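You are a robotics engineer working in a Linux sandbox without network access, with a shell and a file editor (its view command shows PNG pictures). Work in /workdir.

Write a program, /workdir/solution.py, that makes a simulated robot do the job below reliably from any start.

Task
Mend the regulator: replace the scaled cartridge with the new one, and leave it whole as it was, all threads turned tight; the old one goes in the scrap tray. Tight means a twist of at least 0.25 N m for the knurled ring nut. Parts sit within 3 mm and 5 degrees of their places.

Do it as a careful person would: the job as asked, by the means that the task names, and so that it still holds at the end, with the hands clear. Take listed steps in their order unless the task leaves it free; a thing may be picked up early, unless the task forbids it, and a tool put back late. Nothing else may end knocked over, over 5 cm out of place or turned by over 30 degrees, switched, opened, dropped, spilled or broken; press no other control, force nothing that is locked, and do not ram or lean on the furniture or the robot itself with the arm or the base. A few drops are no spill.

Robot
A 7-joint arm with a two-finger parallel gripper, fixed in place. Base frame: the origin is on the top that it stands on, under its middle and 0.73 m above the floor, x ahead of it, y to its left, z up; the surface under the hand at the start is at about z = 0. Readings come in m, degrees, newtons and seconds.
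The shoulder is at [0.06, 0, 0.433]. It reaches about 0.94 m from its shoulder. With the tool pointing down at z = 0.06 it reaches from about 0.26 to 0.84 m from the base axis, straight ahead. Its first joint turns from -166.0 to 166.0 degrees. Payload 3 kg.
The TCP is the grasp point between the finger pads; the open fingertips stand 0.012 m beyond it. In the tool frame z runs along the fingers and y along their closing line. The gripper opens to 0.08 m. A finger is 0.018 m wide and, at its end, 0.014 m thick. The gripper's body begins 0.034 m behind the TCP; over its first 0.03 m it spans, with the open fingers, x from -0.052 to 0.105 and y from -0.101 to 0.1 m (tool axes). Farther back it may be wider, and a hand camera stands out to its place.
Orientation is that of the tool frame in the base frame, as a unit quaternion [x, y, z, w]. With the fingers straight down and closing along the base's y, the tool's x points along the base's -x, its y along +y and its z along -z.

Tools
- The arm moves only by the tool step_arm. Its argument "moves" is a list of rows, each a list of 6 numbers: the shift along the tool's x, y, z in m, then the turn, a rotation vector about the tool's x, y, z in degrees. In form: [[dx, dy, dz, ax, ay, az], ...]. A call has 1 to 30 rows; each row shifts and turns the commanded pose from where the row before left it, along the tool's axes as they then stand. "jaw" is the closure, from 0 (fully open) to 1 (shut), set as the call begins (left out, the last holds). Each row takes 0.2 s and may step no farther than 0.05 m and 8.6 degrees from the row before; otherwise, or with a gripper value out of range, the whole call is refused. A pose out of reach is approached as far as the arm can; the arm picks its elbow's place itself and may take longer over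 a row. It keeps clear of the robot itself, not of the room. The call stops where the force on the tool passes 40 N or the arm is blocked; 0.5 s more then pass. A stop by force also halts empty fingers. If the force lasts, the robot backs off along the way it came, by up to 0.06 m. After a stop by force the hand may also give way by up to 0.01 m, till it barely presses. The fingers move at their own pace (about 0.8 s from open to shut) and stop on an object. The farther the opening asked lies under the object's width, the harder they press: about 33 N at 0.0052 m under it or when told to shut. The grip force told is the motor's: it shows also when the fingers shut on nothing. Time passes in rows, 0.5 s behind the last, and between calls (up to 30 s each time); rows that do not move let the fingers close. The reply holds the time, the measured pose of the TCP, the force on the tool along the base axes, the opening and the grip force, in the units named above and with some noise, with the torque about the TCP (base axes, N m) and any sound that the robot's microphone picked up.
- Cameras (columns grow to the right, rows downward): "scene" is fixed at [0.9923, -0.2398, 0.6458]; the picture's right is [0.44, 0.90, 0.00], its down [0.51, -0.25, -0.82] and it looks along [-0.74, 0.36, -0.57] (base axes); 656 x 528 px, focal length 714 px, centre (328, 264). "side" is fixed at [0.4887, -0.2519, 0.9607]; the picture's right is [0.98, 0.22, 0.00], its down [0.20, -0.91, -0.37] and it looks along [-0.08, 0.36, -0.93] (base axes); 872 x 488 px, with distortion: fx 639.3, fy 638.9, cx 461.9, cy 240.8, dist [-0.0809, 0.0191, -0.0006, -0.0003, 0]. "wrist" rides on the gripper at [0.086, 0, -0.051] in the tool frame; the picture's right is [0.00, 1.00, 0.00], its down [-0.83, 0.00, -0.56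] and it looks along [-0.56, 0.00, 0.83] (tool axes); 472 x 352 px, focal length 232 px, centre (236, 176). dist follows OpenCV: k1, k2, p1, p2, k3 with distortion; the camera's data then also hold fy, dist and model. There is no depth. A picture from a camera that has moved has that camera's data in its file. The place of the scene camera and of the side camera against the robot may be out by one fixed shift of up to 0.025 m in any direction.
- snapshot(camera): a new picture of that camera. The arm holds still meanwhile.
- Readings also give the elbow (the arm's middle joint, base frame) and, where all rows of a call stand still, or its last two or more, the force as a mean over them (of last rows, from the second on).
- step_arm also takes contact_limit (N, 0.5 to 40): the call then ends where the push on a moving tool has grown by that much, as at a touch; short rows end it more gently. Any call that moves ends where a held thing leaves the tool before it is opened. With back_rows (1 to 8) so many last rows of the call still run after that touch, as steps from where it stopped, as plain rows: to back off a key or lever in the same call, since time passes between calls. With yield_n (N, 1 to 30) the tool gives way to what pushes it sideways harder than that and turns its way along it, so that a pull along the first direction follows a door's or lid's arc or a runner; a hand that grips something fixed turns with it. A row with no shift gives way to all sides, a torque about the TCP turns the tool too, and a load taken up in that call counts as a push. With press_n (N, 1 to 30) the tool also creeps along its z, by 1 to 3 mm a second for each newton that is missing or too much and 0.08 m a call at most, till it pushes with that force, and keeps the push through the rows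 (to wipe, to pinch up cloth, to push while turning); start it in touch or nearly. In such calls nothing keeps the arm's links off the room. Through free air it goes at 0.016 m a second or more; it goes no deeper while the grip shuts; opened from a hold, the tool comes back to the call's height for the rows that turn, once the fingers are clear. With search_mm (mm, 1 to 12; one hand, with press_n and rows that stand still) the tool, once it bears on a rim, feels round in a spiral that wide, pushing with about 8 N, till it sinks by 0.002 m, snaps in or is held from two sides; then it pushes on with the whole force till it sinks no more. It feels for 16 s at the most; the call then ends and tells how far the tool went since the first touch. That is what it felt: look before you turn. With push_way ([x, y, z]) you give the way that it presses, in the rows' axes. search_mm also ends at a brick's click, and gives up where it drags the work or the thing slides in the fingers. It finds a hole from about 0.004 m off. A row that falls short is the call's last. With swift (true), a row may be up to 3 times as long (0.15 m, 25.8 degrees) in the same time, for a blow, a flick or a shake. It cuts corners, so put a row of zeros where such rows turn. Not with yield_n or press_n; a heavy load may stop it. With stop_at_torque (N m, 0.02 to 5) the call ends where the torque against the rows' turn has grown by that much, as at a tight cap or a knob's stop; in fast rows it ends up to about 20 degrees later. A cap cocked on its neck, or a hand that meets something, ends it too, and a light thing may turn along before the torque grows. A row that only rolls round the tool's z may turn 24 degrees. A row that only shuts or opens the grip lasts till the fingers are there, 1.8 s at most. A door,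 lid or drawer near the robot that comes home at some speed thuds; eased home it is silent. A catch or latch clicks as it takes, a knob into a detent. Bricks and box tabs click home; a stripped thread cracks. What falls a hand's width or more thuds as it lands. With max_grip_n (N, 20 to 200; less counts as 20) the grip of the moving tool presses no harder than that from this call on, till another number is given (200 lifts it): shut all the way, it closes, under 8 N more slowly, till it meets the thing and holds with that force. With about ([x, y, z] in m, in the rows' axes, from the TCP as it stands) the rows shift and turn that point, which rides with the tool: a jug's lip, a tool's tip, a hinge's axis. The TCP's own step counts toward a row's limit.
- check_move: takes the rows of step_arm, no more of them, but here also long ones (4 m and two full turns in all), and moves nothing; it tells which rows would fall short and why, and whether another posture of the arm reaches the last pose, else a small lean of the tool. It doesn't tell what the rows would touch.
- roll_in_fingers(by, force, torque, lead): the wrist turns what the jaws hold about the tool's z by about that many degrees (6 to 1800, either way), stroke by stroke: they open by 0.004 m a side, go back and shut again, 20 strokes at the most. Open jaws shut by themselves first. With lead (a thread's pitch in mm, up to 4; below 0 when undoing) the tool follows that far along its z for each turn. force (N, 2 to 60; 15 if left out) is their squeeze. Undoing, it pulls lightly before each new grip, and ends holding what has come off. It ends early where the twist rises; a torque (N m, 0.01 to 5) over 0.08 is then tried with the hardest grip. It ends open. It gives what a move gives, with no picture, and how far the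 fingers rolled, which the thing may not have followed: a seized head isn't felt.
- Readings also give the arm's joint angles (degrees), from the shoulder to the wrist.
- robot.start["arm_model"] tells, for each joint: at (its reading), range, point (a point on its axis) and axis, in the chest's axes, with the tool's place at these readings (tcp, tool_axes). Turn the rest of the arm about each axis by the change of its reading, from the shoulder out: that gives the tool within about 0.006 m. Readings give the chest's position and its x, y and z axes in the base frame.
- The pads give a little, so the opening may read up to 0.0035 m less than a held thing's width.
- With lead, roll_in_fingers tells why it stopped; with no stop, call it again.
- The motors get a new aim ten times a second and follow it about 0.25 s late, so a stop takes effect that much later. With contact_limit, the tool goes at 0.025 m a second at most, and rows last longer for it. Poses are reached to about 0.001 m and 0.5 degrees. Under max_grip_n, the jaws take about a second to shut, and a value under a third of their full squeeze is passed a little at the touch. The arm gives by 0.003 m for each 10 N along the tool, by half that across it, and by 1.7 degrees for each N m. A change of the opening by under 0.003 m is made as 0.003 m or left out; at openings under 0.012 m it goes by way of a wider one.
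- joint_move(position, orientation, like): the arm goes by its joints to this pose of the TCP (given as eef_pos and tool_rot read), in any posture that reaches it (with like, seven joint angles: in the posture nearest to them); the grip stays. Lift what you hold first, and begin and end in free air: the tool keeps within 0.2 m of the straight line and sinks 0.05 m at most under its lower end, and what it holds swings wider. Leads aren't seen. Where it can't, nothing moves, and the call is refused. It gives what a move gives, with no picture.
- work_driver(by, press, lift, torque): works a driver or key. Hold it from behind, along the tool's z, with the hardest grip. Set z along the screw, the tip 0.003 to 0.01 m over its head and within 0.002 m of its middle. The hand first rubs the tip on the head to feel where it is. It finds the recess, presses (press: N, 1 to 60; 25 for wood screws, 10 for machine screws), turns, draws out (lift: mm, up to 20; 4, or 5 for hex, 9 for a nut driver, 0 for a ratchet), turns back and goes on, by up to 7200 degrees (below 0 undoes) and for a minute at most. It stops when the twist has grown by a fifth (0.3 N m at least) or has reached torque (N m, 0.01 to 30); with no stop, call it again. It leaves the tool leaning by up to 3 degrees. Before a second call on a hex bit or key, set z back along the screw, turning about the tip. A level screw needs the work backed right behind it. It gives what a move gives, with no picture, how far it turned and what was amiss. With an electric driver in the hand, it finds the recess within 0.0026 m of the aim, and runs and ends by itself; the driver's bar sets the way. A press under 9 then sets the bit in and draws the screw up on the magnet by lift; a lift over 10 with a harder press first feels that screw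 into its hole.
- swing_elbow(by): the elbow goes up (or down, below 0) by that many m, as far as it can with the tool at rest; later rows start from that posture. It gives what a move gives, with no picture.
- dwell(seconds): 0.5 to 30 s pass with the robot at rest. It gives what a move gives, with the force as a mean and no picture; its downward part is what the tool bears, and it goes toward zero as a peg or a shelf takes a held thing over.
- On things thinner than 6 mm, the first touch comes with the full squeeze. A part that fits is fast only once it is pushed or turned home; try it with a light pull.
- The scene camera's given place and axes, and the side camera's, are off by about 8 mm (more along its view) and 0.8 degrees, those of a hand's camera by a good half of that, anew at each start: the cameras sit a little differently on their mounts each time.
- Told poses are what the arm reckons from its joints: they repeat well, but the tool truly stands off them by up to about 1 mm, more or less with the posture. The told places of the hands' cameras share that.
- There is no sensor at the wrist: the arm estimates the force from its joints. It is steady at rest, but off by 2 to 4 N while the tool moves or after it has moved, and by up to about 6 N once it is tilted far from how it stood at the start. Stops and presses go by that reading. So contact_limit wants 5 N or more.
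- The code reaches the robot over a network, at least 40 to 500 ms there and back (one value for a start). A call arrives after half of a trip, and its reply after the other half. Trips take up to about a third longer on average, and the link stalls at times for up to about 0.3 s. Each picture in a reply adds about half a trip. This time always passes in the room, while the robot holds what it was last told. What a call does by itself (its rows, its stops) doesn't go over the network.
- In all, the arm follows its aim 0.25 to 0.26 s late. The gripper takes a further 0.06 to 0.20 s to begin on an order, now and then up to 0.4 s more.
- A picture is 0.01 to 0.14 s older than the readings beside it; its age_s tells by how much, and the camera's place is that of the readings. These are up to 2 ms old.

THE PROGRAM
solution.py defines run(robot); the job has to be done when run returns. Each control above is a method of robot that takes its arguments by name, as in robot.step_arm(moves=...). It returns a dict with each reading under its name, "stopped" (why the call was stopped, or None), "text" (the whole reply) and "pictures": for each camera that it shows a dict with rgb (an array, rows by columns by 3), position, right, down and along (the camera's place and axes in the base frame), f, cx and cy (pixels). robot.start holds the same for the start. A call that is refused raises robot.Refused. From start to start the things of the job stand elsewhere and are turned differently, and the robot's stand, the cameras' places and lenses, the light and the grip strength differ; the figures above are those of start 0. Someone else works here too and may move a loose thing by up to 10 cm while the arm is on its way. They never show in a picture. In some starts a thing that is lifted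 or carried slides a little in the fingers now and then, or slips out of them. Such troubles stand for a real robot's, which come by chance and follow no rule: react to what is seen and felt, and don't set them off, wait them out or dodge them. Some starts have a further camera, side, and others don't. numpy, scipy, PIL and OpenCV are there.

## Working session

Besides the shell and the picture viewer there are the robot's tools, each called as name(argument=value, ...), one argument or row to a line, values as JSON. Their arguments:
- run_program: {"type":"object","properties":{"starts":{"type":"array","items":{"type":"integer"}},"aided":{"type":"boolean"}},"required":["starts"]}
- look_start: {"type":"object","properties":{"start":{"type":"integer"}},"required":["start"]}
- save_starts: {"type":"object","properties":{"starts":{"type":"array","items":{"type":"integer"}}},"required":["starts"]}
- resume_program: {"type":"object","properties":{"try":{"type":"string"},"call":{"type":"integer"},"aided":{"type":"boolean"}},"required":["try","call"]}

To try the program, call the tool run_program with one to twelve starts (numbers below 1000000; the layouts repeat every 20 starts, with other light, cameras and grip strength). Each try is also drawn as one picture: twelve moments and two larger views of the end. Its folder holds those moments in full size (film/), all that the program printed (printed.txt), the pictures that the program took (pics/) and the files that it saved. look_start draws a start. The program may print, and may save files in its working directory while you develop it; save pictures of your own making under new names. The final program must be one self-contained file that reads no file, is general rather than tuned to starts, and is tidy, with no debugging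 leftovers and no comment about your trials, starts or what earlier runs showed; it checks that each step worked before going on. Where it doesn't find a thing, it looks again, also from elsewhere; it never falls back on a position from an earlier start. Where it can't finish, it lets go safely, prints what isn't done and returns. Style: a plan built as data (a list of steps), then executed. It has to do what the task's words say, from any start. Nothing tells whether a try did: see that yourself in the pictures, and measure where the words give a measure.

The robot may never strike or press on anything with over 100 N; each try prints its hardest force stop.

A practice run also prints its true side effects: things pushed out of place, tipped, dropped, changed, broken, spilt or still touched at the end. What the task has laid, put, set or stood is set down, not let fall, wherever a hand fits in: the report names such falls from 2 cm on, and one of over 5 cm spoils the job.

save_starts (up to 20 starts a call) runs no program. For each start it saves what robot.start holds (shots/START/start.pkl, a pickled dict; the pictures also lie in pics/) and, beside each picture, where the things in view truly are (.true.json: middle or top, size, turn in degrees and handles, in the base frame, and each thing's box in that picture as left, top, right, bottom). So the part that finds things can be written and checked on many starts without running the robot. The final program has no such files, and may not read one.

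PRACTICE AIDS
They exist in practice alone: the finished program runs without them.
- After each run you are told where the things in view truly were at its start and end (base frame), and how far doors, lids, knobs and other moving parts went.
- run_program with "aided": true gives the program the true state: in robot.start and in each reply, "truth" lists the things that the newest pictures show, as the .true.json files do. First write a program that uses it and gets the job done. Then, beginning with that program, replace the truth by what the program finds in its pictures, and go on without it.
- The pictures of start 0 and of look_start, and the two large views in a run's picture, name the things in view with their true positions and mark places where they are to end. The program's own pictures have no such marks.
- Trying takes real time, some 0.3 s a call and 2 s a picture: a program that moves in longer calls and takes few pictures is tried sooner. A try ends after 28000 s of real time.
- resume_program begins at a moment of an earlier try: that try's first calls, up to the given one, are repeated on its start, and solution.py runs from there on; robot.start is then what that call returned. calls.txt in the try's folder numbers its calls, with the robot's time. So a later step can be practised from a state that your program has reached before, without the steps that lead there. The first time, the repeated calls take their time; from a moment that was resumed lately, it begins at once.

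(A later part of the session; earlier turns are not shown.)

```bash
cd /workdir && cat src/50_picture* src/52_search*
```

```text
# ---------------------------------------------------------------- pictures

# How each colour looks beside the bench: its usual brightness, redness and blueness; the spreads of brightness
# (down and up), redness and blueness; how redness goes with brightness; how blueness goes with those two.
COLOURS = np.array([
    [ 0.03, -0.01,  0.01,  0.35,  0.11,  0.03,  0.03, -0.13,  0.04, -1.17],  # bench
    [-1.99,  0.25, -0.06,  0.31,  0.71,  0.09,  0.16, -0.21, -0.08, -0.95],  # black
    [ 0.13, -0.06,  0.13,  0.48,  0.10,  0.03,  0.03, -0.11,  0.04, -0.93],  # white
    [-0.81,  0.13, -0.19,  0.35,  0.24,  0.04,  0.09, -0.20, -0.19, -1.83],  # grey
    [-0.70,  0.27, -1.12,  0.45,  0.39,  0.05,  0.18, -0.18,  0.16, -1.42],  # brass
    [-0.09,  0.16, -1.29,  0.30,  0.20,  0.03,  0.19, -0.11, -0.24, -3.92],  # yellow
    [-0.86,  1.39,  0.22,  0.29,  0.32,  0.20,  0.17, -0.26,  0.56,  0.85],  # red
    [-0.98,  0.86, -0.32,  0.23,  0.27,  0.14,  0.15, -0.33,  0.52,  0.24],  # rust
    [-1.44, -0.73,  0.77,  0.42,  0.40,  0.24,  0.05,  0.20, -0.13, -0.20],  # blue
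    [-0.31, -0.03,  0.09,  0.55,  0.25,  0.06,  0.05, -0.17, -0.01, -1.22],  # steel
    [-0.52,  0.27, -0.64,  0.43,  0.16,  0.05,  0.12, -0.18,  0.10, -1.76],  # brown
    [ 0.42,  0.02, -0.32,  0.15,  0.12,  0.07,  0.09, -0.10,  0.00, -3.60],  # glare on brass
    [-1.40,  0.41, -0.85,  0.45,  0.30,  0.06,  0.20, -0.12, -0.60, -1.50],  # shade on brass and its like
])
ROUGHNESS = {BENCH: (-2.8, 0.3), STEEL: (-0.9, 0.5)}  # means and spreads; other colours may be smooth or rough


def colour_odds(features):
    """The log likelihood of each colour at each pixel; the last, VAGUE, stands for any of them."""
    odds = []
    for colour, row in enumerate(COLOURS.astype(np.float32)):
        light, red, blue = np.moveaxis(features[..., :3] - row[:3], -1, 0)
        misses = (np.minimum(light, 0), np.maximum(light, 0),
                  red - row[7] * light, blue - row[8] * light - row[9] * red)
        square = sum((miss / spread) ** 2 for miss, spread in zip(misses, row[3:7]))
        mean, spread = ROUGHNESS.get(colour, (-1.9, 0.9))
        rough = (1 + ((features[..., 3] - mean) / spread) ** 2 / 5) ** -3 / spread
        odds.append((1 + square / 5) ** -4 / (row[3:5].mean() * row[5] * row[6]) * rough)
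    shade, glare = odds.pop(), odds.pop()
    for colour, in_glare, in_shade in ((BRASS, 0.3, 0.6), (YELLOW, 0.1, 0), (BROWN, 0, 0.4), (GREY, 0, 0.3)):
        odds[colour] += in_glare * glare + in_shade * shade
    anything = np.mean(odds, 0) + 0.02
    return np.log(np.dstack([0.95 * p + 0.05 * anything for p in odds] + [anything]))


def camera_pose(data):
    axes = np.array([data["right"], data["down"], data["along"]]).T
    return pose(data["position"], Rotation.from_matrix(axes).as_matrix())


class Picture:
    """A picture of the wrist camera, which sits on the tool as mount says."""

    def __init__(self, data, tool, opening, mount):
        self.rgb = data["rgb"].astype(np.float32)
        self.tool, self.mount = tool, mount
        self.hand = [Thing("fingers", tool, shape=finger_shape(opening))]
        self.focal = np.array([data["f"], data.get("fy", data["f"])])
        self.centre = np.array([data["cx"], data["cy"]]) - 0.5
        self.distortion = np.array(data.get("dist", np.zeros(5)), float)
        self.size = np.array(self.rgb.shape[1::-1])
        self.odds = colour_odds(self.describe())

    def describe(self):
        """Each pixel's brightness and tints, relative to the bench, and its roughness."""
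        red, green, blue = np.moveaxis(cv2.GaussianBlur(self.rgb, (0, 0), 0.7) + 10, -1, 0)
        light = np.log((red + green) / 2)
        disc = cv2.getStructuringElement(cv2.MORPH_ELLIPSE, (9, 9))
        stripes = cv2.morphologyEx(light, cv2.MORPH_CLOSE, disc) - cv2.morphologyEx(light, cv2.MORPH_OPEN, disc)
        stripes = cv2.morphologyEx(cv2.GaussianBlur(stripes, (0, 0), 1), cv2.MORPH_OPEN, disc[1:-1, 1:-1])
        features = np.dstack([light, 2 * (red - green) / (red + green), 2 * (blue - green) / (blue + green),
                              np.log(stripes + 0.05)])
        pixels = grid(*(np.arange(0, n, 8) for n in self.size))
        floor, seen = self.on_level(pixels, 0), features[pixels[:, 1], pixels[:, 0]]
        bench = seen[(length(floor) > 0.25) & (length(floor) < 0.85) & (floor[:, 0] > -0.1)]
        bench = bench if len(bench) > 50 else seen
        bench = bench[(bench[:, 0] > np.percentile(bench[:, 0], 40)) & (bench[:, 3] <= np.percentile(bench[:, 3], 70))]
        return features - np.median(bench if len(bench) else seen, 0).astype(np.float32) * np.float32([1, 1, 1, 0])

    def on_level(self, pixels, height):
        origin, rays = self.camera[:3, 3], self.rays(pixels)
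        return origin + rays * ((height - origin[2]) / np.minimum(rays[:, 2:], -1e-3))

    @property
    def camera(self):
        return self.tool @ self.mount

    def project(self, points):
        p = moved(inverse(self.camera), points)
        xy = p[..., :2] / np.maximum(p[..., 2:], 0.005)
        if self.distortion.any():
            k1, k2, p1, p2, k3 = self.distortion
            r2 = np.minimum((xy * xy).sum(-1, keepdims=True), 1.5)
            xy = xy * (1 + r2 * (k1 + r2 * (k2 + r2 * k3)) + 2 * (xy @ (p2, p1))[..., None]) + r2 * (p2, p1)
        return xy * self.focal + self.centre

    def rays(self, pixels):
        xy = (pixels - self.centre) / self.focal
        if self.distortion.any() and len(xy):
            xy = cv2.undistortPoints(xy[:, None], np.eye(3), self.distortion)[:, 0]
        return unit(np.c_[xy, np.ones(len(xy))]) @ self.camera[:3, :3].T

    def contains(self, pixels, border=0):
        return ((pixels >= border) & (pixels <= self.size - 1 - border)).all(-1)

    def pixels_round(self, thing, border, count, clipped=True):
        """About so many pixels in a grid that covers a thing, and the grid's shape."""
        corners, beyond = self.project(moved(thing.pose, thing.points)), 0 if clipped else 100
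        low = np.maximum(corners.min(0) - border, -beyond)
        high = np.minimum(corners.max(0) + border, self.size - 1 + beyond)
        stride = max(np.sqrt(np.prod(np.maximum(high - low, 0)) / count), 1)
        columns, rows = (np.arange(a, b, stride) for a, b in zip(low, high))
        return grid(columns, rows), (len(columns), len(rows))

    def trace(self, pixels, things):
        """For each pixel: the distance to what it shows, that thing's index (-1: none), its colour and how it faces."""
        origin, rays = self.camera[:3, 3], self.rays(pixels)
        depth = np.full(len(rays), np.inf)
        owner, colour, facing = np.repeat([[-1], [BENCH], [0]], len(rays), 1)
        for index, thing in enumerate(things):
            inward = inverse(thing.pose)
            o, d = moved(inward, origin[None])[0], rays @ inward[:3, :3].T
            for solid in thing.shape:
                middle = solid.points.mean(0) - o
                reach = middle @ middle - length(solid.points - o - middle).max() ** 2
                near = np.flatnonzero(d @ middle > np.sqrt(reach)) if reach > 0 else np.arange(len(d))
                if len(near):
                    t = solid.hit(o, d[near])
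                    nearer = t < depth[near]
                    near = near[nearer]
                    depth[near], owner[near], colour[near], facing[near] = t[nearer], index, solid.colour, solid.facing
        return depth, owner, colour, facing

    def render(self, pixels, things):
        return self.trace(pixels, things)[:3]

    def borders(self, thing, others, creases):
        """Where a thing's colours end, or its faces meet: pixels, outward normals, points and both colours."""
        def label(pixels):
            depth, owner, colour, facing = self.trace(pixels, [thing] + others + self.hand)
            return colour + 100 * (owner == 0) * (1 + facing * creases), depth

        pixels, shape = self.pixels_round(thing, 3, 2500)
        labels, depth = label(pixels)
        index = np.arange(len(pixels)).reshape(shape)
        pairs = np.c_[np.r_[index[1:].ravel(), index[:, 1:].ravel()], np.r_[index[:-1].ravel(), index[:, :-1].ravel()]]
        pairs = pairs[labels[pairs[:, 0]] != labels[pairs[:, 1]]]
        inner, outer = np.where((depth[pairs[:, 0]] < depth[pairs[:, 1]])[:, None], pairs, pairs[:, ::-1]).T
        a, b = labels[inner], labels[outer]
        keep = (a >= 100) & (a % 100 != VAGUE) & (b % 100 != VAGUE)
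        sharp = (b >= 100) & (np.abs(wrapped(a // 100 - b // 100)) > 60)
        keep &= (a % 100 == b % 100) & sharp if creases else a % 100 != b % 100
        a, b, inside, outside, depth = a[keep], b[keep], pixels[inner[keep]], pixels[outer[keep]], depth[inner[keep]]
        for _ in range(4):
            middle = (inside + outside) / 2
            same = (label(middle)[0] == a)[:, None]
            inside, outside = np.where(same, middle, inside), np.where(same, outside, middle)
        edge = (inside + outside) / 2
        circle = CIRCLE[:, :2]
        round_it = label((edge[:, None] + 1.5 * circle).reshape(-1, 2))[0].reshape(-1, len(circle))
        own, other = round_it == a[:, None], round_it == b[:, None]
        normals = (other * 1.0 - own) @ circle
        keep = (own | other).all(1) & (length(normals) > 8.5) & self.contains(edge, 3)
        points = self.camera[:3, 3] + self.rays(edge[keep]) * depth[keep, None]
        return edge[keep], unit(normals[keep]), points, a[keep] % 100, b[keep] % 100

    def outline(self, thing, others):
        kinds = [self.borders(thing, others, creases) for creases in {False, thing.name in CREASED}]
        return [np.concatenate(columns) for columns in zip(*kinds)]

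    def sample(self, image, pixels):
        pixels = pixels.astype(np.float32)
        return cv2.remap(image, pixels[..., 0], pixels[..., 1], cv2.INTER_LINEAR, borderMode=cv2.BORDER_REPLICATE)

    def edges(self, thing, others, reach):
        """Points on a thing's outline, their normals, and how far out the picture's edge lies (NaN: none)."""
        pixels, normals, points, inner, outer = self.outline(thing, others)
        if not len(pixels):
            return points, normals, np.zeros(0)
        steps = np.arange(-reach - 2.5, reach + 2.51, 0.5)
        across = pixels[:, None] + steps[:, None] * normals[:, None]
        along = normals[:, None, ::-1] * (1, -1)
        profile = np.mean([self.sample(self.rgb, across + k * along) for k in (-1, 0, 1)], 0)
        odds = self.look_up(self.odds, across, inner[:, None]) - self.look_up(self.odds, across, outer[:, None])
        inside = np.cumsum(np.tanh(odds / 3), 1)
        # A good edge is steep, with the inner colour on one side of it and the outer on the other.
        rise, steps = profile[:, 4:] - profile[:, :-4], steps[2:-2]
        slope = length(rise)
        padded = np.pad(inside, ((0, 0), (5, 5)), "edge")
        parting = ((2 * inside - padded[:, :-10] - padded[:, 10:]) / 10)[:, 2:-2]
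        parting += np.where(inner == outer, 0.25, 0.15)[:, None]
        strength = np.sqrt(slope / (length(profile[:, 2:-2]) + 20)) * parting
        peaks = (slope[:, 1:-1] >= slope[:, :-2]) & (slope[:, 1:-1] > slope[:, 2:])
        peaks &= np.abs(steps[1:-1]) <= reach
        merit = np.where(peaks, strength[:, 1:-1] * np.exp(-0.5 * (steps[1:-1] / (reach + 1)) ** 2), 0)
        rows, best = np.arange(len(pixels)), merit.argmax(1) + 1
        before, at, after = (slope[rows, best + k] for k in (-1, 0, 1))
        offset = steps[best] + 0.25 * (before - after) / np.minimum(before - 2 * at + after, -1e-6)
        return points, normals, np.where(merit.max(1) > 0.08, offset, np.nan)

    def look_up(self, table, pixels, colours):
        column, row = np.moveaxis(np.clip(np.rint(pixels), 0, self.size - 1).astype(int), -1, 0)
        return table[row, column, colours]

    def sensitivity(self, points, normals, frame):
        """How far edge points shift along their normals, in pixels, for each unit twist in a frame."""
        base, small = self.project(points), 1e-5
        shifted = [self.project(moved(frame @ nudge(twist) @ inverse(frame), points)) for twist in small * np.eye(6)]
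        return np.einsum("knc,nc->nk", np.array(shifted) - base, normals) / small


def robust_solve(J, offsets, spread, drift, scale):
    """The change that explains most offsets. The unknowns have the prior spread and have changed by drift so far."""
    A, change = J * spread, np.zeros(len(spread))
    prior = -drift / np.maximum(spread, 1e-12)
    for width in (3 * scale, 2 * scale, scale, scale, scale):
        weight = 0.25 / scale ** 2 / (1 + ((offsets - A @ change) / width) ** 2) ** 2
        change = np.linalg.solve(A.T @ (A * weight[:, None]) + np.eye(len(spread)), A.T @ (weight * offsets) + prior)
    return change * spread


def fit(pictures, thing, others, spread, reaches=(5, 3, 2, 1.5), axes=np.eye(3), mount_spread=np.zeros(6)):
    """Moves a thing, and the camera's mount if it has a spread, till its outline lies on the pictures' edges.

    The spreads are along and about the axes through the thing's middle. Tells which points of the outline fit."""
    spread, drift, fits = np.r_[spread, mount_spread], np.zeros(12), None
    for reach in reaches:
        frame = pose(thing.middle, axes)
        J, offsets = [], []
        for picture in pictures:
            points, normals, offset = picture.edges(thing, others, reach)
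            J.append(np.c_[picture.sensitivity(points, normals, frame),
                           -picture.sensitivity(points, normals, picture.camera)])
            offsets.append(offset)
        J, offsets = np.vstack(J), np.concatenate(offsets)
        found = np.isfinite(offsets)
        if found.sum() < 12:
            return np.zeros(1, bool)
        change = robust_solve(J[found], offsets[found], spread, drift, 0.3 + 0.2 * reach)
        drift += change
        thing.pose = frame @ nudge(change[:6]) @ inverse(frame) @ thing.pose
        for picture in pictures:
            picture.mount = picture.mount @ nudge(change[6:])
        fits = np.abs(offsets - J @ change) < 1
    return fits


# ---------------------------------------------------------------- searching

SLACK = (0.0007, 0.0007, 0, 0, 0, 0)  # how far the arm's reckoning shifts things from one picture to another


class Evidence:
    """How much better each colour explains each pixel of a picture than the known things and the bench do."""

    def __init__(self, picture, known, on_bench):
        self.picture = picture
        pixels = grid(*(np.arange(0.5, n, 2) for n in picture.size[::-1]))[:, ::-1]
        depth, owner, colour = picture.render(pixels, known + picture.hand)
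        colour[(owner < 0) & ~on_bench(picture.on_level(pixels, 0))] = VAGUE
        self.depth, colour = (cv2.resize(np.float32(a).reshape((picture.size[::-1] + 1) // 2), picture.size.tolist(),
                                         interpolation=cv2.INTER_NEAREST) for a in (depth, colour))
        explained = picture.odds[..., VAGUE] - 0.5
        for index in np.unique(colour).astype(int):
            near = cv2.dilate(np.uint8(colour == index), np.ones((3, 3), np.uint8)) > 0
            odds = picture.odds[near]
            explained[near] = np.maximum(explained[near], odds.max(1) if index == VAGUE else odds[:, index])
        self.gain = np.maximum(picture.odds - explained[..., None], -3)

    def in_sight(self, points):
        """The points' pixels, and whether nothing known hides them."""
        pixels = self.picture.project(points)
        depth = self.picture.look_up(self.depth[..., None], pixels, 0)
        return pixels, self.picture.contains(pixels) & (length(points - self.picture.camera[:3, 3]) < depth + 0.004)

    def glimpse(self, thing, points):
        """How much of the thing's colours shows round each point."""
        picture, radius = self.picture, min(thing.corners[-1, 0], 0.04)
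        pixels, seen = self.in_sight(points)
        half = picture.focal * radius / length(points - picture.camera[:3, 3])[:, None]
        (left, top), (right, bottom) = (np.clip(pixels + k * half, 0, picture.size).astype(int).T for k in (-1, 1))
        total = 0
        for colour in {solid.colour for solid in thing.shape} - {VAGUE}:
            sums = cv2.integral(np.maximum(self.gain[..., colour] - 0.5, 0))
            box = sums[bottom, right] - sums[top, right] - sums[bottom, left] + sums[top, left]
            total = total + np.sqrt(np.maximum(box, 0) / (4 * half.prod(1)))
        return total * seen

    def match(self, thing, shifts=np.zeros((1, 3))):
        """For each shift of a thing: its gain summed over its area, the area in sight, and its whole area."""
        picture = self.picture
        pixels, shape = picture.pixels_round(thing, 0, 700, clipped=False)
        depth, owner, colour = picture.render(pixels, [thing])
        on = owner == 0
        points = picture.camera[:3, 3] + picture.rays(pixels[on]) * depth[on, None]
        cell = np.ptp(pixels, axis=0) / np.maximum(np.array(shape) - 1, 1) if len(pixels) else np.zeros(2)
        area = np.prod(cell / picture.focal) * depth[on] ** 2
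        pixels, seen = self.in_sight(points + shifts[:, None])
        gain = picture.look_up(self.gain, pixels, colour[on])
        area = area * (colour[on] != VAGUE)
        return np.array([(gain * seen) @ area, seen @ area, np.full(len(shifts), area.sum())])


def match(evidence, thing, shifts=np.zeros((1, 3))):
    return sum(e.match(thing, shifts) for e in evidence)


def hints(evidence, thing, points, count):
    """The few points round which a thing's colours show best."""
    merit, found = sum(e.glimpse(thing, points) for e in evidence), []
    while len(found) < count and merit.max() > 0:
        found.append(points[merit.argmax()])
        merit[length(points - found[-1]) < 2 * min(thing.corners[-1, 0], 0.04)] = 0
    return found


def guesses(evidence, thing, attitudes, shifts):
    """Tries a thing in each attitude round its middle, never sunk into the bench. The best comes first."""
    found = []
    for attitude in attitudes:
        guess = replace(thing, pose=pose(thing.middle) @ attitude @ pose(-thing.core))
        tried = shifts + np.maximum(-guess.bottom - shifts[:, 2:] - MM, 0) * UP
        gain = match(evidence, guess, tried)[0]
        guess.pose = pose(tried[gain.argmax()]) @ guess.pose
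        found.append((gain.max(), guess))
    return [guess for _, guess in sorted(found, key=lambda entry: -entry[0])]


def shifts_within(reach, step, level=True):
    steps = np.arange(-reach, reach + step / 2, step)
    return grid(steps, steps, [0.0] if level else steps)


def attitudes_of(step):
    """A round part standing, upside down and tilted every way, about so many degrees apart."""
    tilts = np.arange(0, 181, step)
    counts = np.maximum(np.round(360 / step * np.sin(np.radians(tilts))), 1).astype(int)
    return [turned("z", 360 * k / count) @ turned("y", angle)
            for angle, count in zip(tilts, counts) for k in range(count)]


def likeness(evidence, guess, fits, expected=False):
    """How well a guess explains the pictures, given which points of its outline fit; 0 if it does not convince.

    Colours tell little before a background like them, so a good outline will do for a thing where it is expected."""
    (gain, seen, whole), share = match(evidence, guess)[:, 0], fits.mean()
    gain += 3 * (share - 0.5) * seen * expected
    return gain * (share - 0.4) * len(fits) if share > 0.5 and gain > 0.3 * seen and seen > 0.3 * whole else 0


def support(guess, known, level):
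    """Near 1 if a thing rests on something, less if it floats or is sunk into the bench."""
    points = moved(guess.pose, guess.points)
    gap = min([guess.bottom - level] + [other.distance(points).min() for other in known])
    return 1 / (1 + (gap / 0.004) ** 2)


def examine(evidence, thing, known, level, hint):
    """The thing, in the pose near a hint that best explains the pictures, or None. Parts rather stand than lean."""
    if thing.name in PARTS:
        rounds = ((attitudes_of(60), shifts_within(0.012, 0.006, False)),
                  (attitudes_of(22.5), shifts_within(0.006, 0.003, False)))
        spread, count = (0.003, 0.003, 0.003, 0.15, 0.15, 0.15), 8
    else:
        rounds = ((turned("z", np.arange(0, 360, 20)), shifts_within(0.05, 0.01)),
                  (turned("z", np.arange(0, 360, 10)), shifts_within(0.012, 0.004)))
        spread, count = (0.005, 0.005, 0.002 * (thing.name == "regulator"), 0, 0, 0.1), 3
    pictures, found = [e.picture for e in evidence], []

    def weigh(guess, spread, favour):
        fit(pictures, guess, known, spread, (5, 3, 2, 2))
        fits = np.concatenate([fit([picture], replace(guess), known, SLACK, (2,)) for picture in pictures])
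        found.append((favour * likeness(evidence, guess, fits) * support(guess, known, level), guess))
        return fits.mean()

    for shape in (*NUT_LOOSE.values(), SHAPES["bare bonnet"]) if thing.name == "bonnet" else [thing.shape]:
        best = [replace(thing, pose=pose(hint - thing.core), shape=shape)]
        for attitudes, shifts in rounds:
            best = guesses(evidence, best[0], attitudes, shifts)[:count]
        shares = [weigh(guess, spread, 1) for guess in best]
        if thing.name in PARTS:
            for guess in guesses(evidence, best[0], attitudes_of(180), shifts_within(0.008, 0.002, False)):
                weigh(guess, spread[:3] + (0, 0, 0), 1.15)
        if shape is NUT_LOOSE["bench"]:  # the bonnet may have slid any way through its nut
            for nut, flip in product(range(-17, 40, 4), turned("x", np.array([0, 180]))):
                middle = best[np.argmax(shares)].pose @ pose(0.0165 * UP) @ flip
                weigh(replace(thing, pose=middle @ pose(-(nut + 16.5) * MM * UP), shape=bonnet_shape(nut)), spread, 1)
    merit, guess = max(found, key=lambda entry: entry[0])
    return guess if merit > 0 else None


def grain(picture):
    """The way that the edges run at each pixel, as a doubled angle in a complex number, whatever their contrast."""
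    image = np.log(cv2.GaussianBlur(picture.rgb, (0, 0), 1.2) + 15)
    rise = sum(way * slope for way, slope in zip((1j, 1), np.gradient(image, axis=(0, 1))))
    return (rise ** 2).sum(2, keepdims=True) / ((np.abs(rise) ** 2).sum(2, keepdims=True) + 0.002)


class Keepsake:
    """How a part looks in the fingers, to tell later whether it has slid."""

    def __init__(self, picture, thing):
        held = replace(thing, pose=picture.tool @ thing.pose)
        pixels, shape = picture.pixels_round(held, 4, 40000)
        pixels = pixels.round()
        depth, owner, colour = (a.reshape(shape) for a in picture.render(pixels, [held] + picture.hand[:1]))
        loose = (owner == 1) | (colour == BRASS) & (thing.name == "bonnet")
        depth = cv2.erode(np.float32(depth), np.ones((7, 7), np.uint8)).ravel()
        own = np.isfinite(depth) & (cv2.dilate(np.uint8(loose), np.ones((9, 9), np.uint8)).ravel() == 0)
        self.points = moved(inverse(picture.tool), picture.camera[:3, 3] + picture.rays(pixels[own]) * depth[own, None])
        self.grain = picture.look_up(grain(picture), pixels[own], 0)

    def slide(self, picture):
        """The shift, in the tool frame, that brings the part's edges onto those of a later picture."""
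        shifts = np.outer(np.arange(0, 0.03, 0.0005), -picture.tool[2, :3])
        pixels = picture.project(moved(picture.tool, self.points + shifts[:, None]))
        agreement = (picture.look_up(grain(picture), pixels, 0) @ self.grain.conj()).real
        agreement /= np.sum(np.abs(self.grain) ** 2)
        return shifts[agreement.argmax()] * (agreement.max() > max(agreement[0] + 0.1, 0.25))
```

```bash
cd /workdir && cat src/55_eyes*
```

```text
# ---------------------------------------------------------------- the eyes

WORK_AREA = np.array([(-0.55, -0.29), (0.55, 0.42)])  # corners of the bench top, in the regulator's frame


class Eyes:
    """Keeps the cell's things where the pictures show them."""

    def __init__(self, robot, arm, cell):
        self.robot, self.arm, self.cell = robot, arm, cell
        self.bracket = self.mount = inverse(arm.tool) @ camera_pose(robot.start["pictures"]["wrist"])
        self.keepsake = None

    def picture(self):
        data = self.robot.snapshot(camera="wrist")["pictures"]["wrist"]
        tool = pose(self.arm.tool[:3, 3], (camera_pose(data) @ inverse(self.bracket))[:3, :3])
        picture = Picture(data, tool, self.arm.opening, self.mount)
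        picture.hand += [replace(thing, pose=tool @ thing.pose) for thing in self.cell.at("hand")]
        return picture

    def on_bench(self, points):
        if not self.cell["regulator"].known:
            return (length(points) > 0.2) & (length(points) < 0.9)
        local = moved(inverse(self.cell["regulator"].pose), points)[:, :2]
        return ((local > WORK_AREA[0]) & (local < WORK_AREA[1])).all(1)

    def search(self, thing, pictures, near=None):
        """Looks for a thing all over some pictures, or near a point. Tells whether it was found."""
        known = self.cell.besides(thing)
        evidence = [Evidence(picture, known, self.on_bench) for picture in pictures]
        levels = self.cell.level + (np.arange(0.012, 0.16, 0.015) if thing.name in PARTS else thing.core[2:])
        points = grid(*[np.arange(-0.9, 0.9, 0.008)] * 2, levels)
        points = points[self.on_bench(points) if near is None else length(points - near) < 0.04]
        if thing.name in PARTS:
            points = points[(points[:, 2] < 0.045) | (self.cell.distance(points, known) < 0.03)]
        for hint in hints(evidence, thing, points, 6 if near is None else 2):
            good = [e for e in evidence if e.in_sight(hint[None])[1][0]]
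            good = sorted(good, key=lambda e: length(e.picture.camera[:3, 3] - hint))[:4]
            found = examine(good, thing, known, self.cell.level, hint)
            if found:
                thing.pose, thing.shape = found.pose, found.shape
                return True
        return False

    def calibrate(self, pictures):
        """Fits the whole regulator and the camera's mount to pictures from several sides."""
        whole = replace(self.cell["regulator"], shape=WHOLE)
        if fit(pictures, whole, [], (0.005, 0.005, 0.002, 0, 0, 0.03), (10, 7, 5, 3, 2, 1.5, 1.5),
               mount_spread=(0.004, 0.004, 0.005, 0.01, 0.01, 0.01)).mean() < 0.7:
            raise Setback("the pictures of the regulator do not agree")
        self.cell["regulator"].pose, self.mount = whole.pose, pictures[0].mount
        self.cell.anchor()

    def locate(self, thing, picture, reach=0.008):
        """Corrects a thing's place over the bench from one picture. Tells whether it is there."""
        known, spread = self.cell.besides(thing), reach / 4 + SLACK[0]
        evidence, tries = [Evidence(picture, known, self.on_bench)], [replace(thing)]
        if reach:
            tries += guesses(evidence, thing, [pose(rotation=thing.pose[:3, :3])], shifts_within(reach, reach / 4))
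        merits = [likeness(evidence, guess, fit([picture], guess, known, (spread, spread, 0, 0, 0, 0)), True)
                  for guess in tries]
        if max(merits) > 0:
            thing.pose = pose((tries[np.argmax(merits)].place - thing.place) * (1, 1, 0)) @ thing.pose
        return max(merits) > 0

    def align(self, picture):
        """Shifts the regulator, with all that is in it, to where it shows from the arm's present posture."""
        regulator = self.cell["regulator"]
        guess = replace(regulator)
        if fit([picture], guess, self.cell.besides(regulator), SLACK, (3, 2, 1.5)).mean() > 0.6:
            shift = pose(guess.place - regulator.place)
            for thing in self.cell.stack():
                thing.pose = shift @ thing.pose

    def review(self, picture, trusted):
        """Marks loose things as lost if the bare bench shows where they should be."""
        things = self.cell.besides()
        pixels = grid(*(np.arange(0.0, n, 3) for n in picture.size))
        _, owner, colour = picture.render(pixels, things + picture.hand)
        bare = picture.look_up(picture.odds, pixels, BENCH) > picture.look_up(picture.odds, pixels, colour)
        for index, thing in enumerate(things):
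            telling = (owner == index) & (colour != VAGUE) & (colour != WHITE)
            in_view = telling.sum() >= 40 and picture.contains(picture.project([thing.middle]), 10)[0]
            if in_view and thing not in trusted + self.cell.stack() and bare[telling].mean() > 0.6:
                thing.known = False

    def note_hold(self, thing):
        """Takes over a part that has just been gripped and still rests where it was."""
        picture = self.picture()
        hold = centred(inverse(picture.tool) @ thing.pose, thing.part.grip)
        thing.pose, thing.where = hold, "hand"
        self.keepsake = Keepsake(picture, thing)
        thing.shape = SHAPES[thing.name]

    def check_hold(self, thing, picture):
        """Corrects a held part's pose if it has slid in the fingers. Tells how far it has."""
        slide = self.keepsake.slide(picture)
        thing.pose = pose(slide) @ thing.pose
        self.keepsake = Keepsake(picture, thing)
        return length(slide)


def across(holds):
    """Whether the fingers close across the axis of a part that has these poses in the tool frame."""
    return np.abs(holds[..., 1, 2]) < 0.14


def centred(hold, grip):
    """A part's pose in the tool frame once the closing fingers have pushed it to their middle."""
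    if not across(hold):
        return hold
    point, axis = hold[:3, 3] + grip * hold[:3, 2], unit(hold[:3, 2] * (1, 0, 1))
    side = unit(np.cross(axis, hold[:3, 0]))
    return pose(point * (1, 0, 1) - grip * axis, np.array([np.cross(side, axis), side, axis]).T)
```

```bash
cd /workdir && cat src/30_arm* src/40_cell*
```

```text
# ---------------------------------------------------------------- the arm

FULL_OPENING = 0.08
STILL = [0.0] * 6
TOUCH = 8  # newtons


class Kinematics:
    """The arm's chain, solved for many poses at once."""

    def __init__(self, start):
        model, chest = start["arm_model"], np.array(start["chest position"])
        self.home = np.array(model["at"])
        self.low, self.high = np.array(model["range"]).T
        self.points = np.array(model["point"]) + chest
        self.axes = unit(np.array(model["axis"], float))
        self.tool = pose(np.array(model["tcp"]) + chest,
                         Rotation.from_matrix(np.array(model["tool_axes"]).T).as_matrix())
        self.pivot = self.points[1] * (1, 1, 0)

    def forward(self, joints):
        """Tool poses, and each joint's point and axis, for rows of joint angles."""
        T = np.tile(np.eye(4), (len(joints), 1, 1))
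        points, axes = [], []
        for point, axis, angles in zip(self.points, self.axes, np.radians(joints - self.home).T):
            points.append(T[:, :3, :3] @ point + T[:, :3, 3])
            axes.append(T[:, :3, :3] @ axis)
            R = Rotation.from_rotvec(np.outer(angles, axis)).as_matrix()
            T = T @ pose(point - R @ point, R)
        return T @ self.tool, np.stack(points, 1), np.stack(axes, 1)

    def solve(self, tools):
        """Joint angles for tool poses with the elbow straight up, and the degrees left to the nearest limit."""
        joints, free = np.tile([0.0, 25, 0, 125, 0, 40, 0], (len(tools), 1)), [0, 1, 3, 4, 5, 6]
        middle = (self.low[6] + self.high[6]) / 2
        joints[:, 0] = bearing(tools[:, :3, 3] - 0.21 * tools[:, :3, 2] - self.pivot)
        joints[:, 6] = middle + wrapped(bearing(tools[:, :3, 3] - self.pivot) - stance(tools)[0] - middle)
        for _ in range(20):
            T, points, axes = self.forward(joints)
            turn = Rotation.from_matrix(tools[:, :3, :3] @ T[:, :3, :3].transpose(0, 2, 1))
            error = np.hstack([tools[:, :3, 3] - T[:, :3, 3], 0.3 * turn.as_rotvec()])
            J = np.concatenate([np.cross(axes, T[:, None, :3, 3] - points), 0.3 * axes], 2)[:, free]
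            step = np.linalg.solve(J @ J.transpose(0, 2, 1) + 2e-4 * np.eye(6), J @ error[..., None])[..., 0]
            joints[:, free] += np.degrees(step * 0.3 / np.maximum(np.abs(step).max(1, keepdims=True), 0.3))
        # A straight elbow is singular; so is a straight wrist, unless it bends in the arm's plane.
        margin = np.min([np.minimum(joints - self.low, self.high - joints).min(1), joints[:, 3] - 35,
                         20 + np.maximum(joints[:, 5], 0) - np.abs(joints[:, 4]) / 2], 0)
        return joints, np.where(np.abs(error).max(1) < 0.002, margin, -90.0)


def line(start, goal, stride):
    """Poses along the straight line from one pose to another."""
    shift = goal[:3, 3] - start[:3, 3]
    twist = Rotation.from_matrix(start[:3, :3].T @ goal[:3, :3]).as_rotvec()
    count = int(max(length(shift) / stride, np.degrees(length(twist)) / 7.5)) + 1
    return [pose(shift * s) @ start @ nudge(np.r_[0, 0, 0, twist * s]) for s in np.arange(1, count + 1) / count]


class Arm:
    """Turns poses in the base frame into the robot's calls."""

    def __init__(self, robot):
        self.robot, self.kinematics = robot, Kinematics(robot.start)
        self.load = None  # the width of what the fingers carry
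        self.note(robot.start)
        self.aim = self.tool

    def note(self, reply):
        """Takes over the readings of a reply. Tells why its call stopped short, or None."""
        self.reply, self.opening, self.joints = reply, reply["opening"], np.array(reply["joint angles"])
        self.tool = pose(reply["eef_pos"], Rotation.from_quat(reply["tool_rot"]).as_matrix())
        stop = reply.get("stopped") or ("out of reach" if "out of reach" in reply.get("text", "") else None)
        if stop and "row's line" not in stop:
            self.aim = self.tool
        if self.load and ("left the tool" in (stop or "") or self.opening < self.load - 0.004):
            self.load = None
            raise Setback("the part slipped out of the fingers")
        return stop

    def row(self, goal):
        step = inverse(self.aim) @ goal
        shift = step[:3, 3].round(4)
        turn = np.degrees(Rotation.from_matrix(step[:3, :3]).as_rotvec()).round(1)
        self.aim = self.aim @ nudge(np.r_[shift, np.radians(turn)])
        return [float(x) for x in (*shift, *turn)]

    def follow(self, poses, **options):
        """Goes through the poses. Tells why it stopped short, or None."""
        for first in range(0, len(poses), 30):
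            start = self.aim
            stop = self.note(self.robot.step_arm(moves=[self.row(T) for T in poses[first:first + 30]], **options))
            if stop:
                way = unit(self.aim[:3, 3] - start[:3, 3])
                self.aim = pose(way * (way @ (self.tool[:3, 3] - self.aim[:3, 3]))) @ self.aim
                return stop
        return None

    def move(self, goal, stride=0.03, **options):
        return self.follow(line(self.aim, goal, stride), **options)

    def cross(self, goal, joints, halvings=2):
        """Turns the joints evenly to the angles that put the tool at a pose. Tells why it stopped short, or None."""
        try:
            reply = self.robot.joint_move(position=goal[:3, 3].tolist(), like=joints.tolist(),
                                          orientation=Rotation.from_matrix(goal[:3, :3]).as_quat().tolist())
        except self.robot.Refused as refusal:
            if not halvings:
                return str(refusal)
            middle = (self.joints + joints) / 2
            return (self.cross(self.kinematics.forward(middle[None])[0][0], middle, halvings - 1)
                    or self.cross(goal, joints, halvings - 1))
        self.aim = goal
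        return self.note(reply)

    def feel(self, goal, force=TOUCH, slack=0.002):
        """Creeps toward a pose, slowest at the end, and tells whether the hand met something.

        The force is only estimated, so a stop farther than slack from the goal has to come twice at one place."""
        for _ in range(5):
            before, brisk = self.tool[:3, 3], line(self.aim, goal, 0.005)[:-2]
            stop = self.follow(brisk + line(brisk[-1] if brisk else self.aim, goal, 0.0026), contact_limit=force)
            if not stop:
                return False
            left, progress = length(np.array([goal[:3, 3], before]) - self.tool[:3, 3])
            if left < slack or progress < 0.0015 or "as much as was asked" not in stop:
                break
        return True

    def set_jaws(self, opening, **options):
        self.load = None
        self.note(self.robot.step_arm(moves=[STILL], jaw=float(np.clip(1 - opening / FULL_OPENING, 0, 1)), **options))
        return self.opening


# ---------------------------------------------------------------- the work cell


@dataclass(frozen=True)
class Part:
    seat: float             # the height of its foot in the whole regulator
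    grip: float             # how far over its foot it is taken
    sink: float             # how far under that the fingertips end while it stands
    width: float            # the opening in that grip
    righting: float         # the tilt from which it falls back on its foot
    reversible: bool = False


PARTS = {
    "old cartridge": Part(0.035, 0.062, 0.011, 0.0112, 12),
    "new cartridge": Part(0.035, 0.062, 0.011, 0.0112, 12),
    "slip ring": Part(0.078, 0.004, 0.0025, 0.046, 50, True),
    "spring seat": Part(0.082, 0.006, -0.0005, 0.029, 40),
    "spring": Part(0.094, 0.019, 0.008, 0.025, 15, True),
    "spring button": Part(0.128, 0.010, 0.003, 0.026, 20),
    "bonnet": Part(0.087, 0.052, 0.012, 0.037, 25),
    "bare bonnet": Part(0.087, 0.052, 0.012, 0.037, 25),
    "ring nut": Part(0.070, 0.020, -0.003, 0.0545, 35),
}
HALVES = ("bare bonnet", "ring nut")  # these count as one part, the bonnet, unless a fall has parted them
STACK = ["new cartridge", "slip ring", "spring seat", "spring", "spring button", "bonnet"]
GRAZING, CLEAR, ROOMY = 0.002, 0.007, 0.025


@dataclass(eq=False)
class Thing:
    """where is one of regulator (in its place there), bench (upright on it), tray, hand, astray and nowhere."""
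    name: str
    pose: np.ndarray        # in the base frame; while it is in the hand, in the tool frame
    where: str = "bench"
    shape: list = None
    known: bool = True      # whether the pose holds

    def __post_init__(self):
        self.shape = self.shape or SHAPES[self.name]

    @property
    def place(self):
        return self.pose[:3, 3]

    @property
    def points(self):
        return np.vstack([solid.points for solid in self.shape])

    @property
    def corners(self):
        return grid(*zip(self.points.min(0), self.points.max(0)))

    @property
    def bottom(self):
        return moved(self.pose, self.points)[:, 2].min()

    @property
    def core(self):
        """A point in the thing's bulk, in its own frame."""
        return min(self.corners[:, 2].mean(), 0.04) * UP

    @property
    def middle(self):
        return moved(self.pose, [self.core])[0]

    @property
    def part(self):
        """How it is handled. A bonnet is taken by its neck clear of the ring nut, or else by its flange."""
        part = PARTS[self.name]
        if self.name == "bonnet":
            neck = max(part.grip, nut_height(self.shape) + 0.046)
            return replace(part, grip=neck) if neck < 0.068 else replace(part, grip=0.003, width=0.047)
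        return replace(part, grip=0.02) if self.name == "bare bonnet" and tilt(self.pose) > 120 else part

    def distance(self, points):
        """From each point to this thing; for far points a lower bound."""
        local, corners = moved(inverse(self.pose), points), self.corners
        distance = length(local - np.clip(local, corners[0], corners[-1]))
        near = distance < 0.1
        distance[near] = np.min([solid.distance(local[near]) for solid in self.shape], 0)
        return distance

    def balls(self):
        """Balls (x, y, z, radius) that roughly fill a round part."""
        radius, (low, high) = 0.6 * self.corners[-1, 0], self.corners[[0, -1], 2]
        centres = np.vstack([CIRCLE[::4] * radius + z * UP for z in np.linspace(low, high, 4)])
        return np.c_[moved(self.pose, centres), np.full(len(centres), radius)]


def hand_balls():
    """Balls that fill the gripper's body, its camera and the wrist."""
    body = [(0, y, z, r) for y in np.linspace(-0.083, 0.083, 9) for z, r in ((-0.053, 0.021), (-0.085, 0.026))]
    camera = [(0.086, 0, -0.053, 0.022), (0.055, 0, -0.066, 0.018), (-0.03, 0, -0.06, 0.02)]
    wrist = [(0, 0, -0.125, 0.048), (0, 0.06, -0.125, 0.03), (0, -0.06, -0.125, 0.03), (0, 0, -0.17, 0.055),
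             (0, 0, -0.22, 0.065), (0, 0, -0.25, 0.06)]
    return np.array(body + camera + wrist)


def finger_balls(opening):
    """Balls that line the fingers at an opening, or at each of some openings."""
    balls = np.array([(x, side * y, z, 0.002) for side in (-1, 1) for x in (-0.007, 0, 0.007)
                      for z, back in ((0.01, 0.012), (0, 0.014), (-0.012, 0.022), (-0.028, 0.028))
                      for y in (0.002, back / 2, back)])
    return balls + np.multiply.outer(opening / 2, np.sign(balls) * (0, 1, 0, 0))


def tip_depth(lean):
    """How far the fingertips reach under the TCP."""
    return 0.012 * np.cos(np.radians(lean)) + 0.009 * np.abs(np.sin(np.radians(lean)))


class Cell:
    """Where things stand, and how much room that leaves the arm."""

    def __init__(self, kinematics):
        self.kinematics = kinematics
        self.things = {name: Thing(name, pose(), known=name == "stand") for name in SHAPES}
        for name in PARTS:
            self[name].where = "bench" if name == "new cartridge" else "nowhere" if name in HALVES else "regulator"

    def __getitem__(self, name):
        return self.things[name]

    def at(self, where):
        return [thing for thing in self.things.values() if thing.where == where]

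    def lost(self):
        return [thing for thing in self.things.values() if not thing.known and thing.where != "nowhere"]

    def besides(self, *things):
        """All other things whose place in the cell is known."""
        return [other for other in self.things.values()
                if other.known and other.where != "hand" and other not in things]

    def stack(self):
        """The regulator and the parts in it, from the bottom up."""
        return [self["regulator"]] + self.at("regulator")

    def exchange(self, gone, come):
        """Books some things in the stead of others; they are to be looked for where the first of those was."""
        for name in come:
            self[name].pose, self[name].where, self[name].known = self[gone[0]].pose, "astray", False
        for name in gone:
            self[name].where, self[name].known = "nowhere", False

    def seat(self, name):
        return raised(self["regulator"].pose, PARTS[name].seat)

    def anchor(self):
        """Places the walls and the parts of the whole regulator by where the regulator has been found."""
        self["regulator"].known, self["walls"].known, self["walls"].pose = True, True, self["regulator"].pose
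        for thing in self.at("regulator"):
            thing.pose, thing.known = self.seat(thing.name), True

    @property
    def level(self):
        return self["regulator"].place[2]

    @property
    def floor(self):
        """The hand keeps over this height: that of the bench, or of any lost thing that may stand on it."""
        return self.level + max([0] + [thing.corners[-1, 2] + 0.015 for thing in self.lost() if thing.name != "walls"])

    def distance(self, points, things, floor=-np.inf):
        flat = points.reshape(-1, 3)
        return np.min([thing.distance(flat) for thing in things] + [flat[:, 2] - floor], 0).reshape(points.shape[:-1])

    def gap(self, tools, balls, things, floor=-np.inf):
        """For each tool pose, the least distance from balls that ride on the tool to some things."""
        return (self.distance(moved(tools, balls[..., :3]), things, floor) - balls[..., 3]).min(1)

    def room(self, tools, opening, gripped=None, crossing=None):
        """The clearance at each tool pose; a joint near its limit counts like an obstacle.

        Where things are gripped, the fingers may come close to what is firm: the bench, the tray and the regulator.
        On a crossing, given by its joint angles, the hand keeps over any part that someone may have put in its way."""
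        if crossing is None:
            (joints, margin), floor = self.kinematics.solve(tools), self.floor
        else:
            joints, margin, floor = crossing, np.full(len(tools), np.inf), max(self.floor, self.level + 0.07)
        _, points, axes = self.kinematics.forward(joints)
        forearm = np.linspace(points[:, 5], points[:, 3], 6, axis=1)
        forearm = np.hstack([forearm, forearm[:, :3] + 0.065 * axes[:, 5:6]])  # it bulges along the sixth joint's axis
        things, fingers = self.besides(*gripped or ()), finger_balls(opening)
        gaps = [margin * 1.4 * MM, self.distance(forearm, things, floor).min(1) - 0.075,
                self.gap(tools, hand_balls(), things, floor)]
        if gripped is None:
            load = [thing.balls() for thing in self.at("hand")]
            gaps.append(self.gap(tools, np.vstack([fingers] + load), things, floor))
        else:
            firm = [thing for thing in things if thing in self.stack() or thing.name == "tray"]
            gaps.append(self.gap(tools, fingers, [thing for thing in things if thing not in firm]) + 3 * MM)
            gap = self.gap(raised(tools, 2 * MM), fingers, firm, floor)
            gaps.append(np.select([gap > MM, gap > -MM], [np.inf, GRAZING]))
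        return np.min(gaps, 0)

    def headroom(self, thing, others):
        """How far a part must go straight up to be well clear of what is round it."""
        radius = length(moved(thing.pose, thing.points)[:, :2] - thing.middle[:2]).max()
        points = np.vstack([moved(other.pose, other.points) for other in others])
        close = length(points[:, :2] - thing.middle[:2]) < radius + 0.012
        return max(points[close, 2].max(initial=self.level + 0.05) + 0.025 - thing.bottom, 0.05)

    def overhung(self, thing):
        """Whether a loose part lies partly under the regulator, so that it cannot be lifted straight up."""
        points = moved(raised(thing.pose, np.arange(0.01, 0.06, 0.005)), 0.9 * thing.points + 0.1 * thing.core)
        return thing.where != "regulator" and self.distance(points, [self["regulator"]]).min() <= 0

    def hover(self, tool):
        """The pose over a grip from which the camera sees the part and the fingers clear all others."""
        return raised(tool, max(0.055, self.level + 0.105 - tool[2, 3]))

    def route(self, start, joints, goal, opening):
        """The lowest clear way from one tool pose to another: straight up, across by the joints, straight down.

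        Gives the poses at both ends of the way across and the joint angles at its end, or None."""
        enough = min(0.02, self.room(np.array([start, goal]), opening).min() - 2 * MM)
        drift = joints - self.kinematics.solve(start[None])[0][0]
        best, best_room = None, min(enough, 2 * MM) - MM
        for height in np.arange(min(start[2, 3], goal[2, 3]), 0.5, 0.02):
            up, down = (raised(T, max(height - T[2, 3], 0)) for T in (start, goal))
            first, last = self.kinematics.solve(np.array([up, down]))[0]
            across = np.linspace(first + drift, last, 50)
            tools = self.kinematics.forward(across)[0]
            tools = pose(np.linspace(up[:3, 3] - tools[0, :3, 3], np.zeros(3), len(tools))) @ tools
            room = min(self.room(tools, opening, crossing=across).min(),
                       self.room(np.array(line(start, up, 0.015) + line(goal, down, 0.015)), opening).min())
            if room >= enough:
                return up, down, last
            if room > best_room + MM:
                best, best_room = (up, down, last), room
        return best
```

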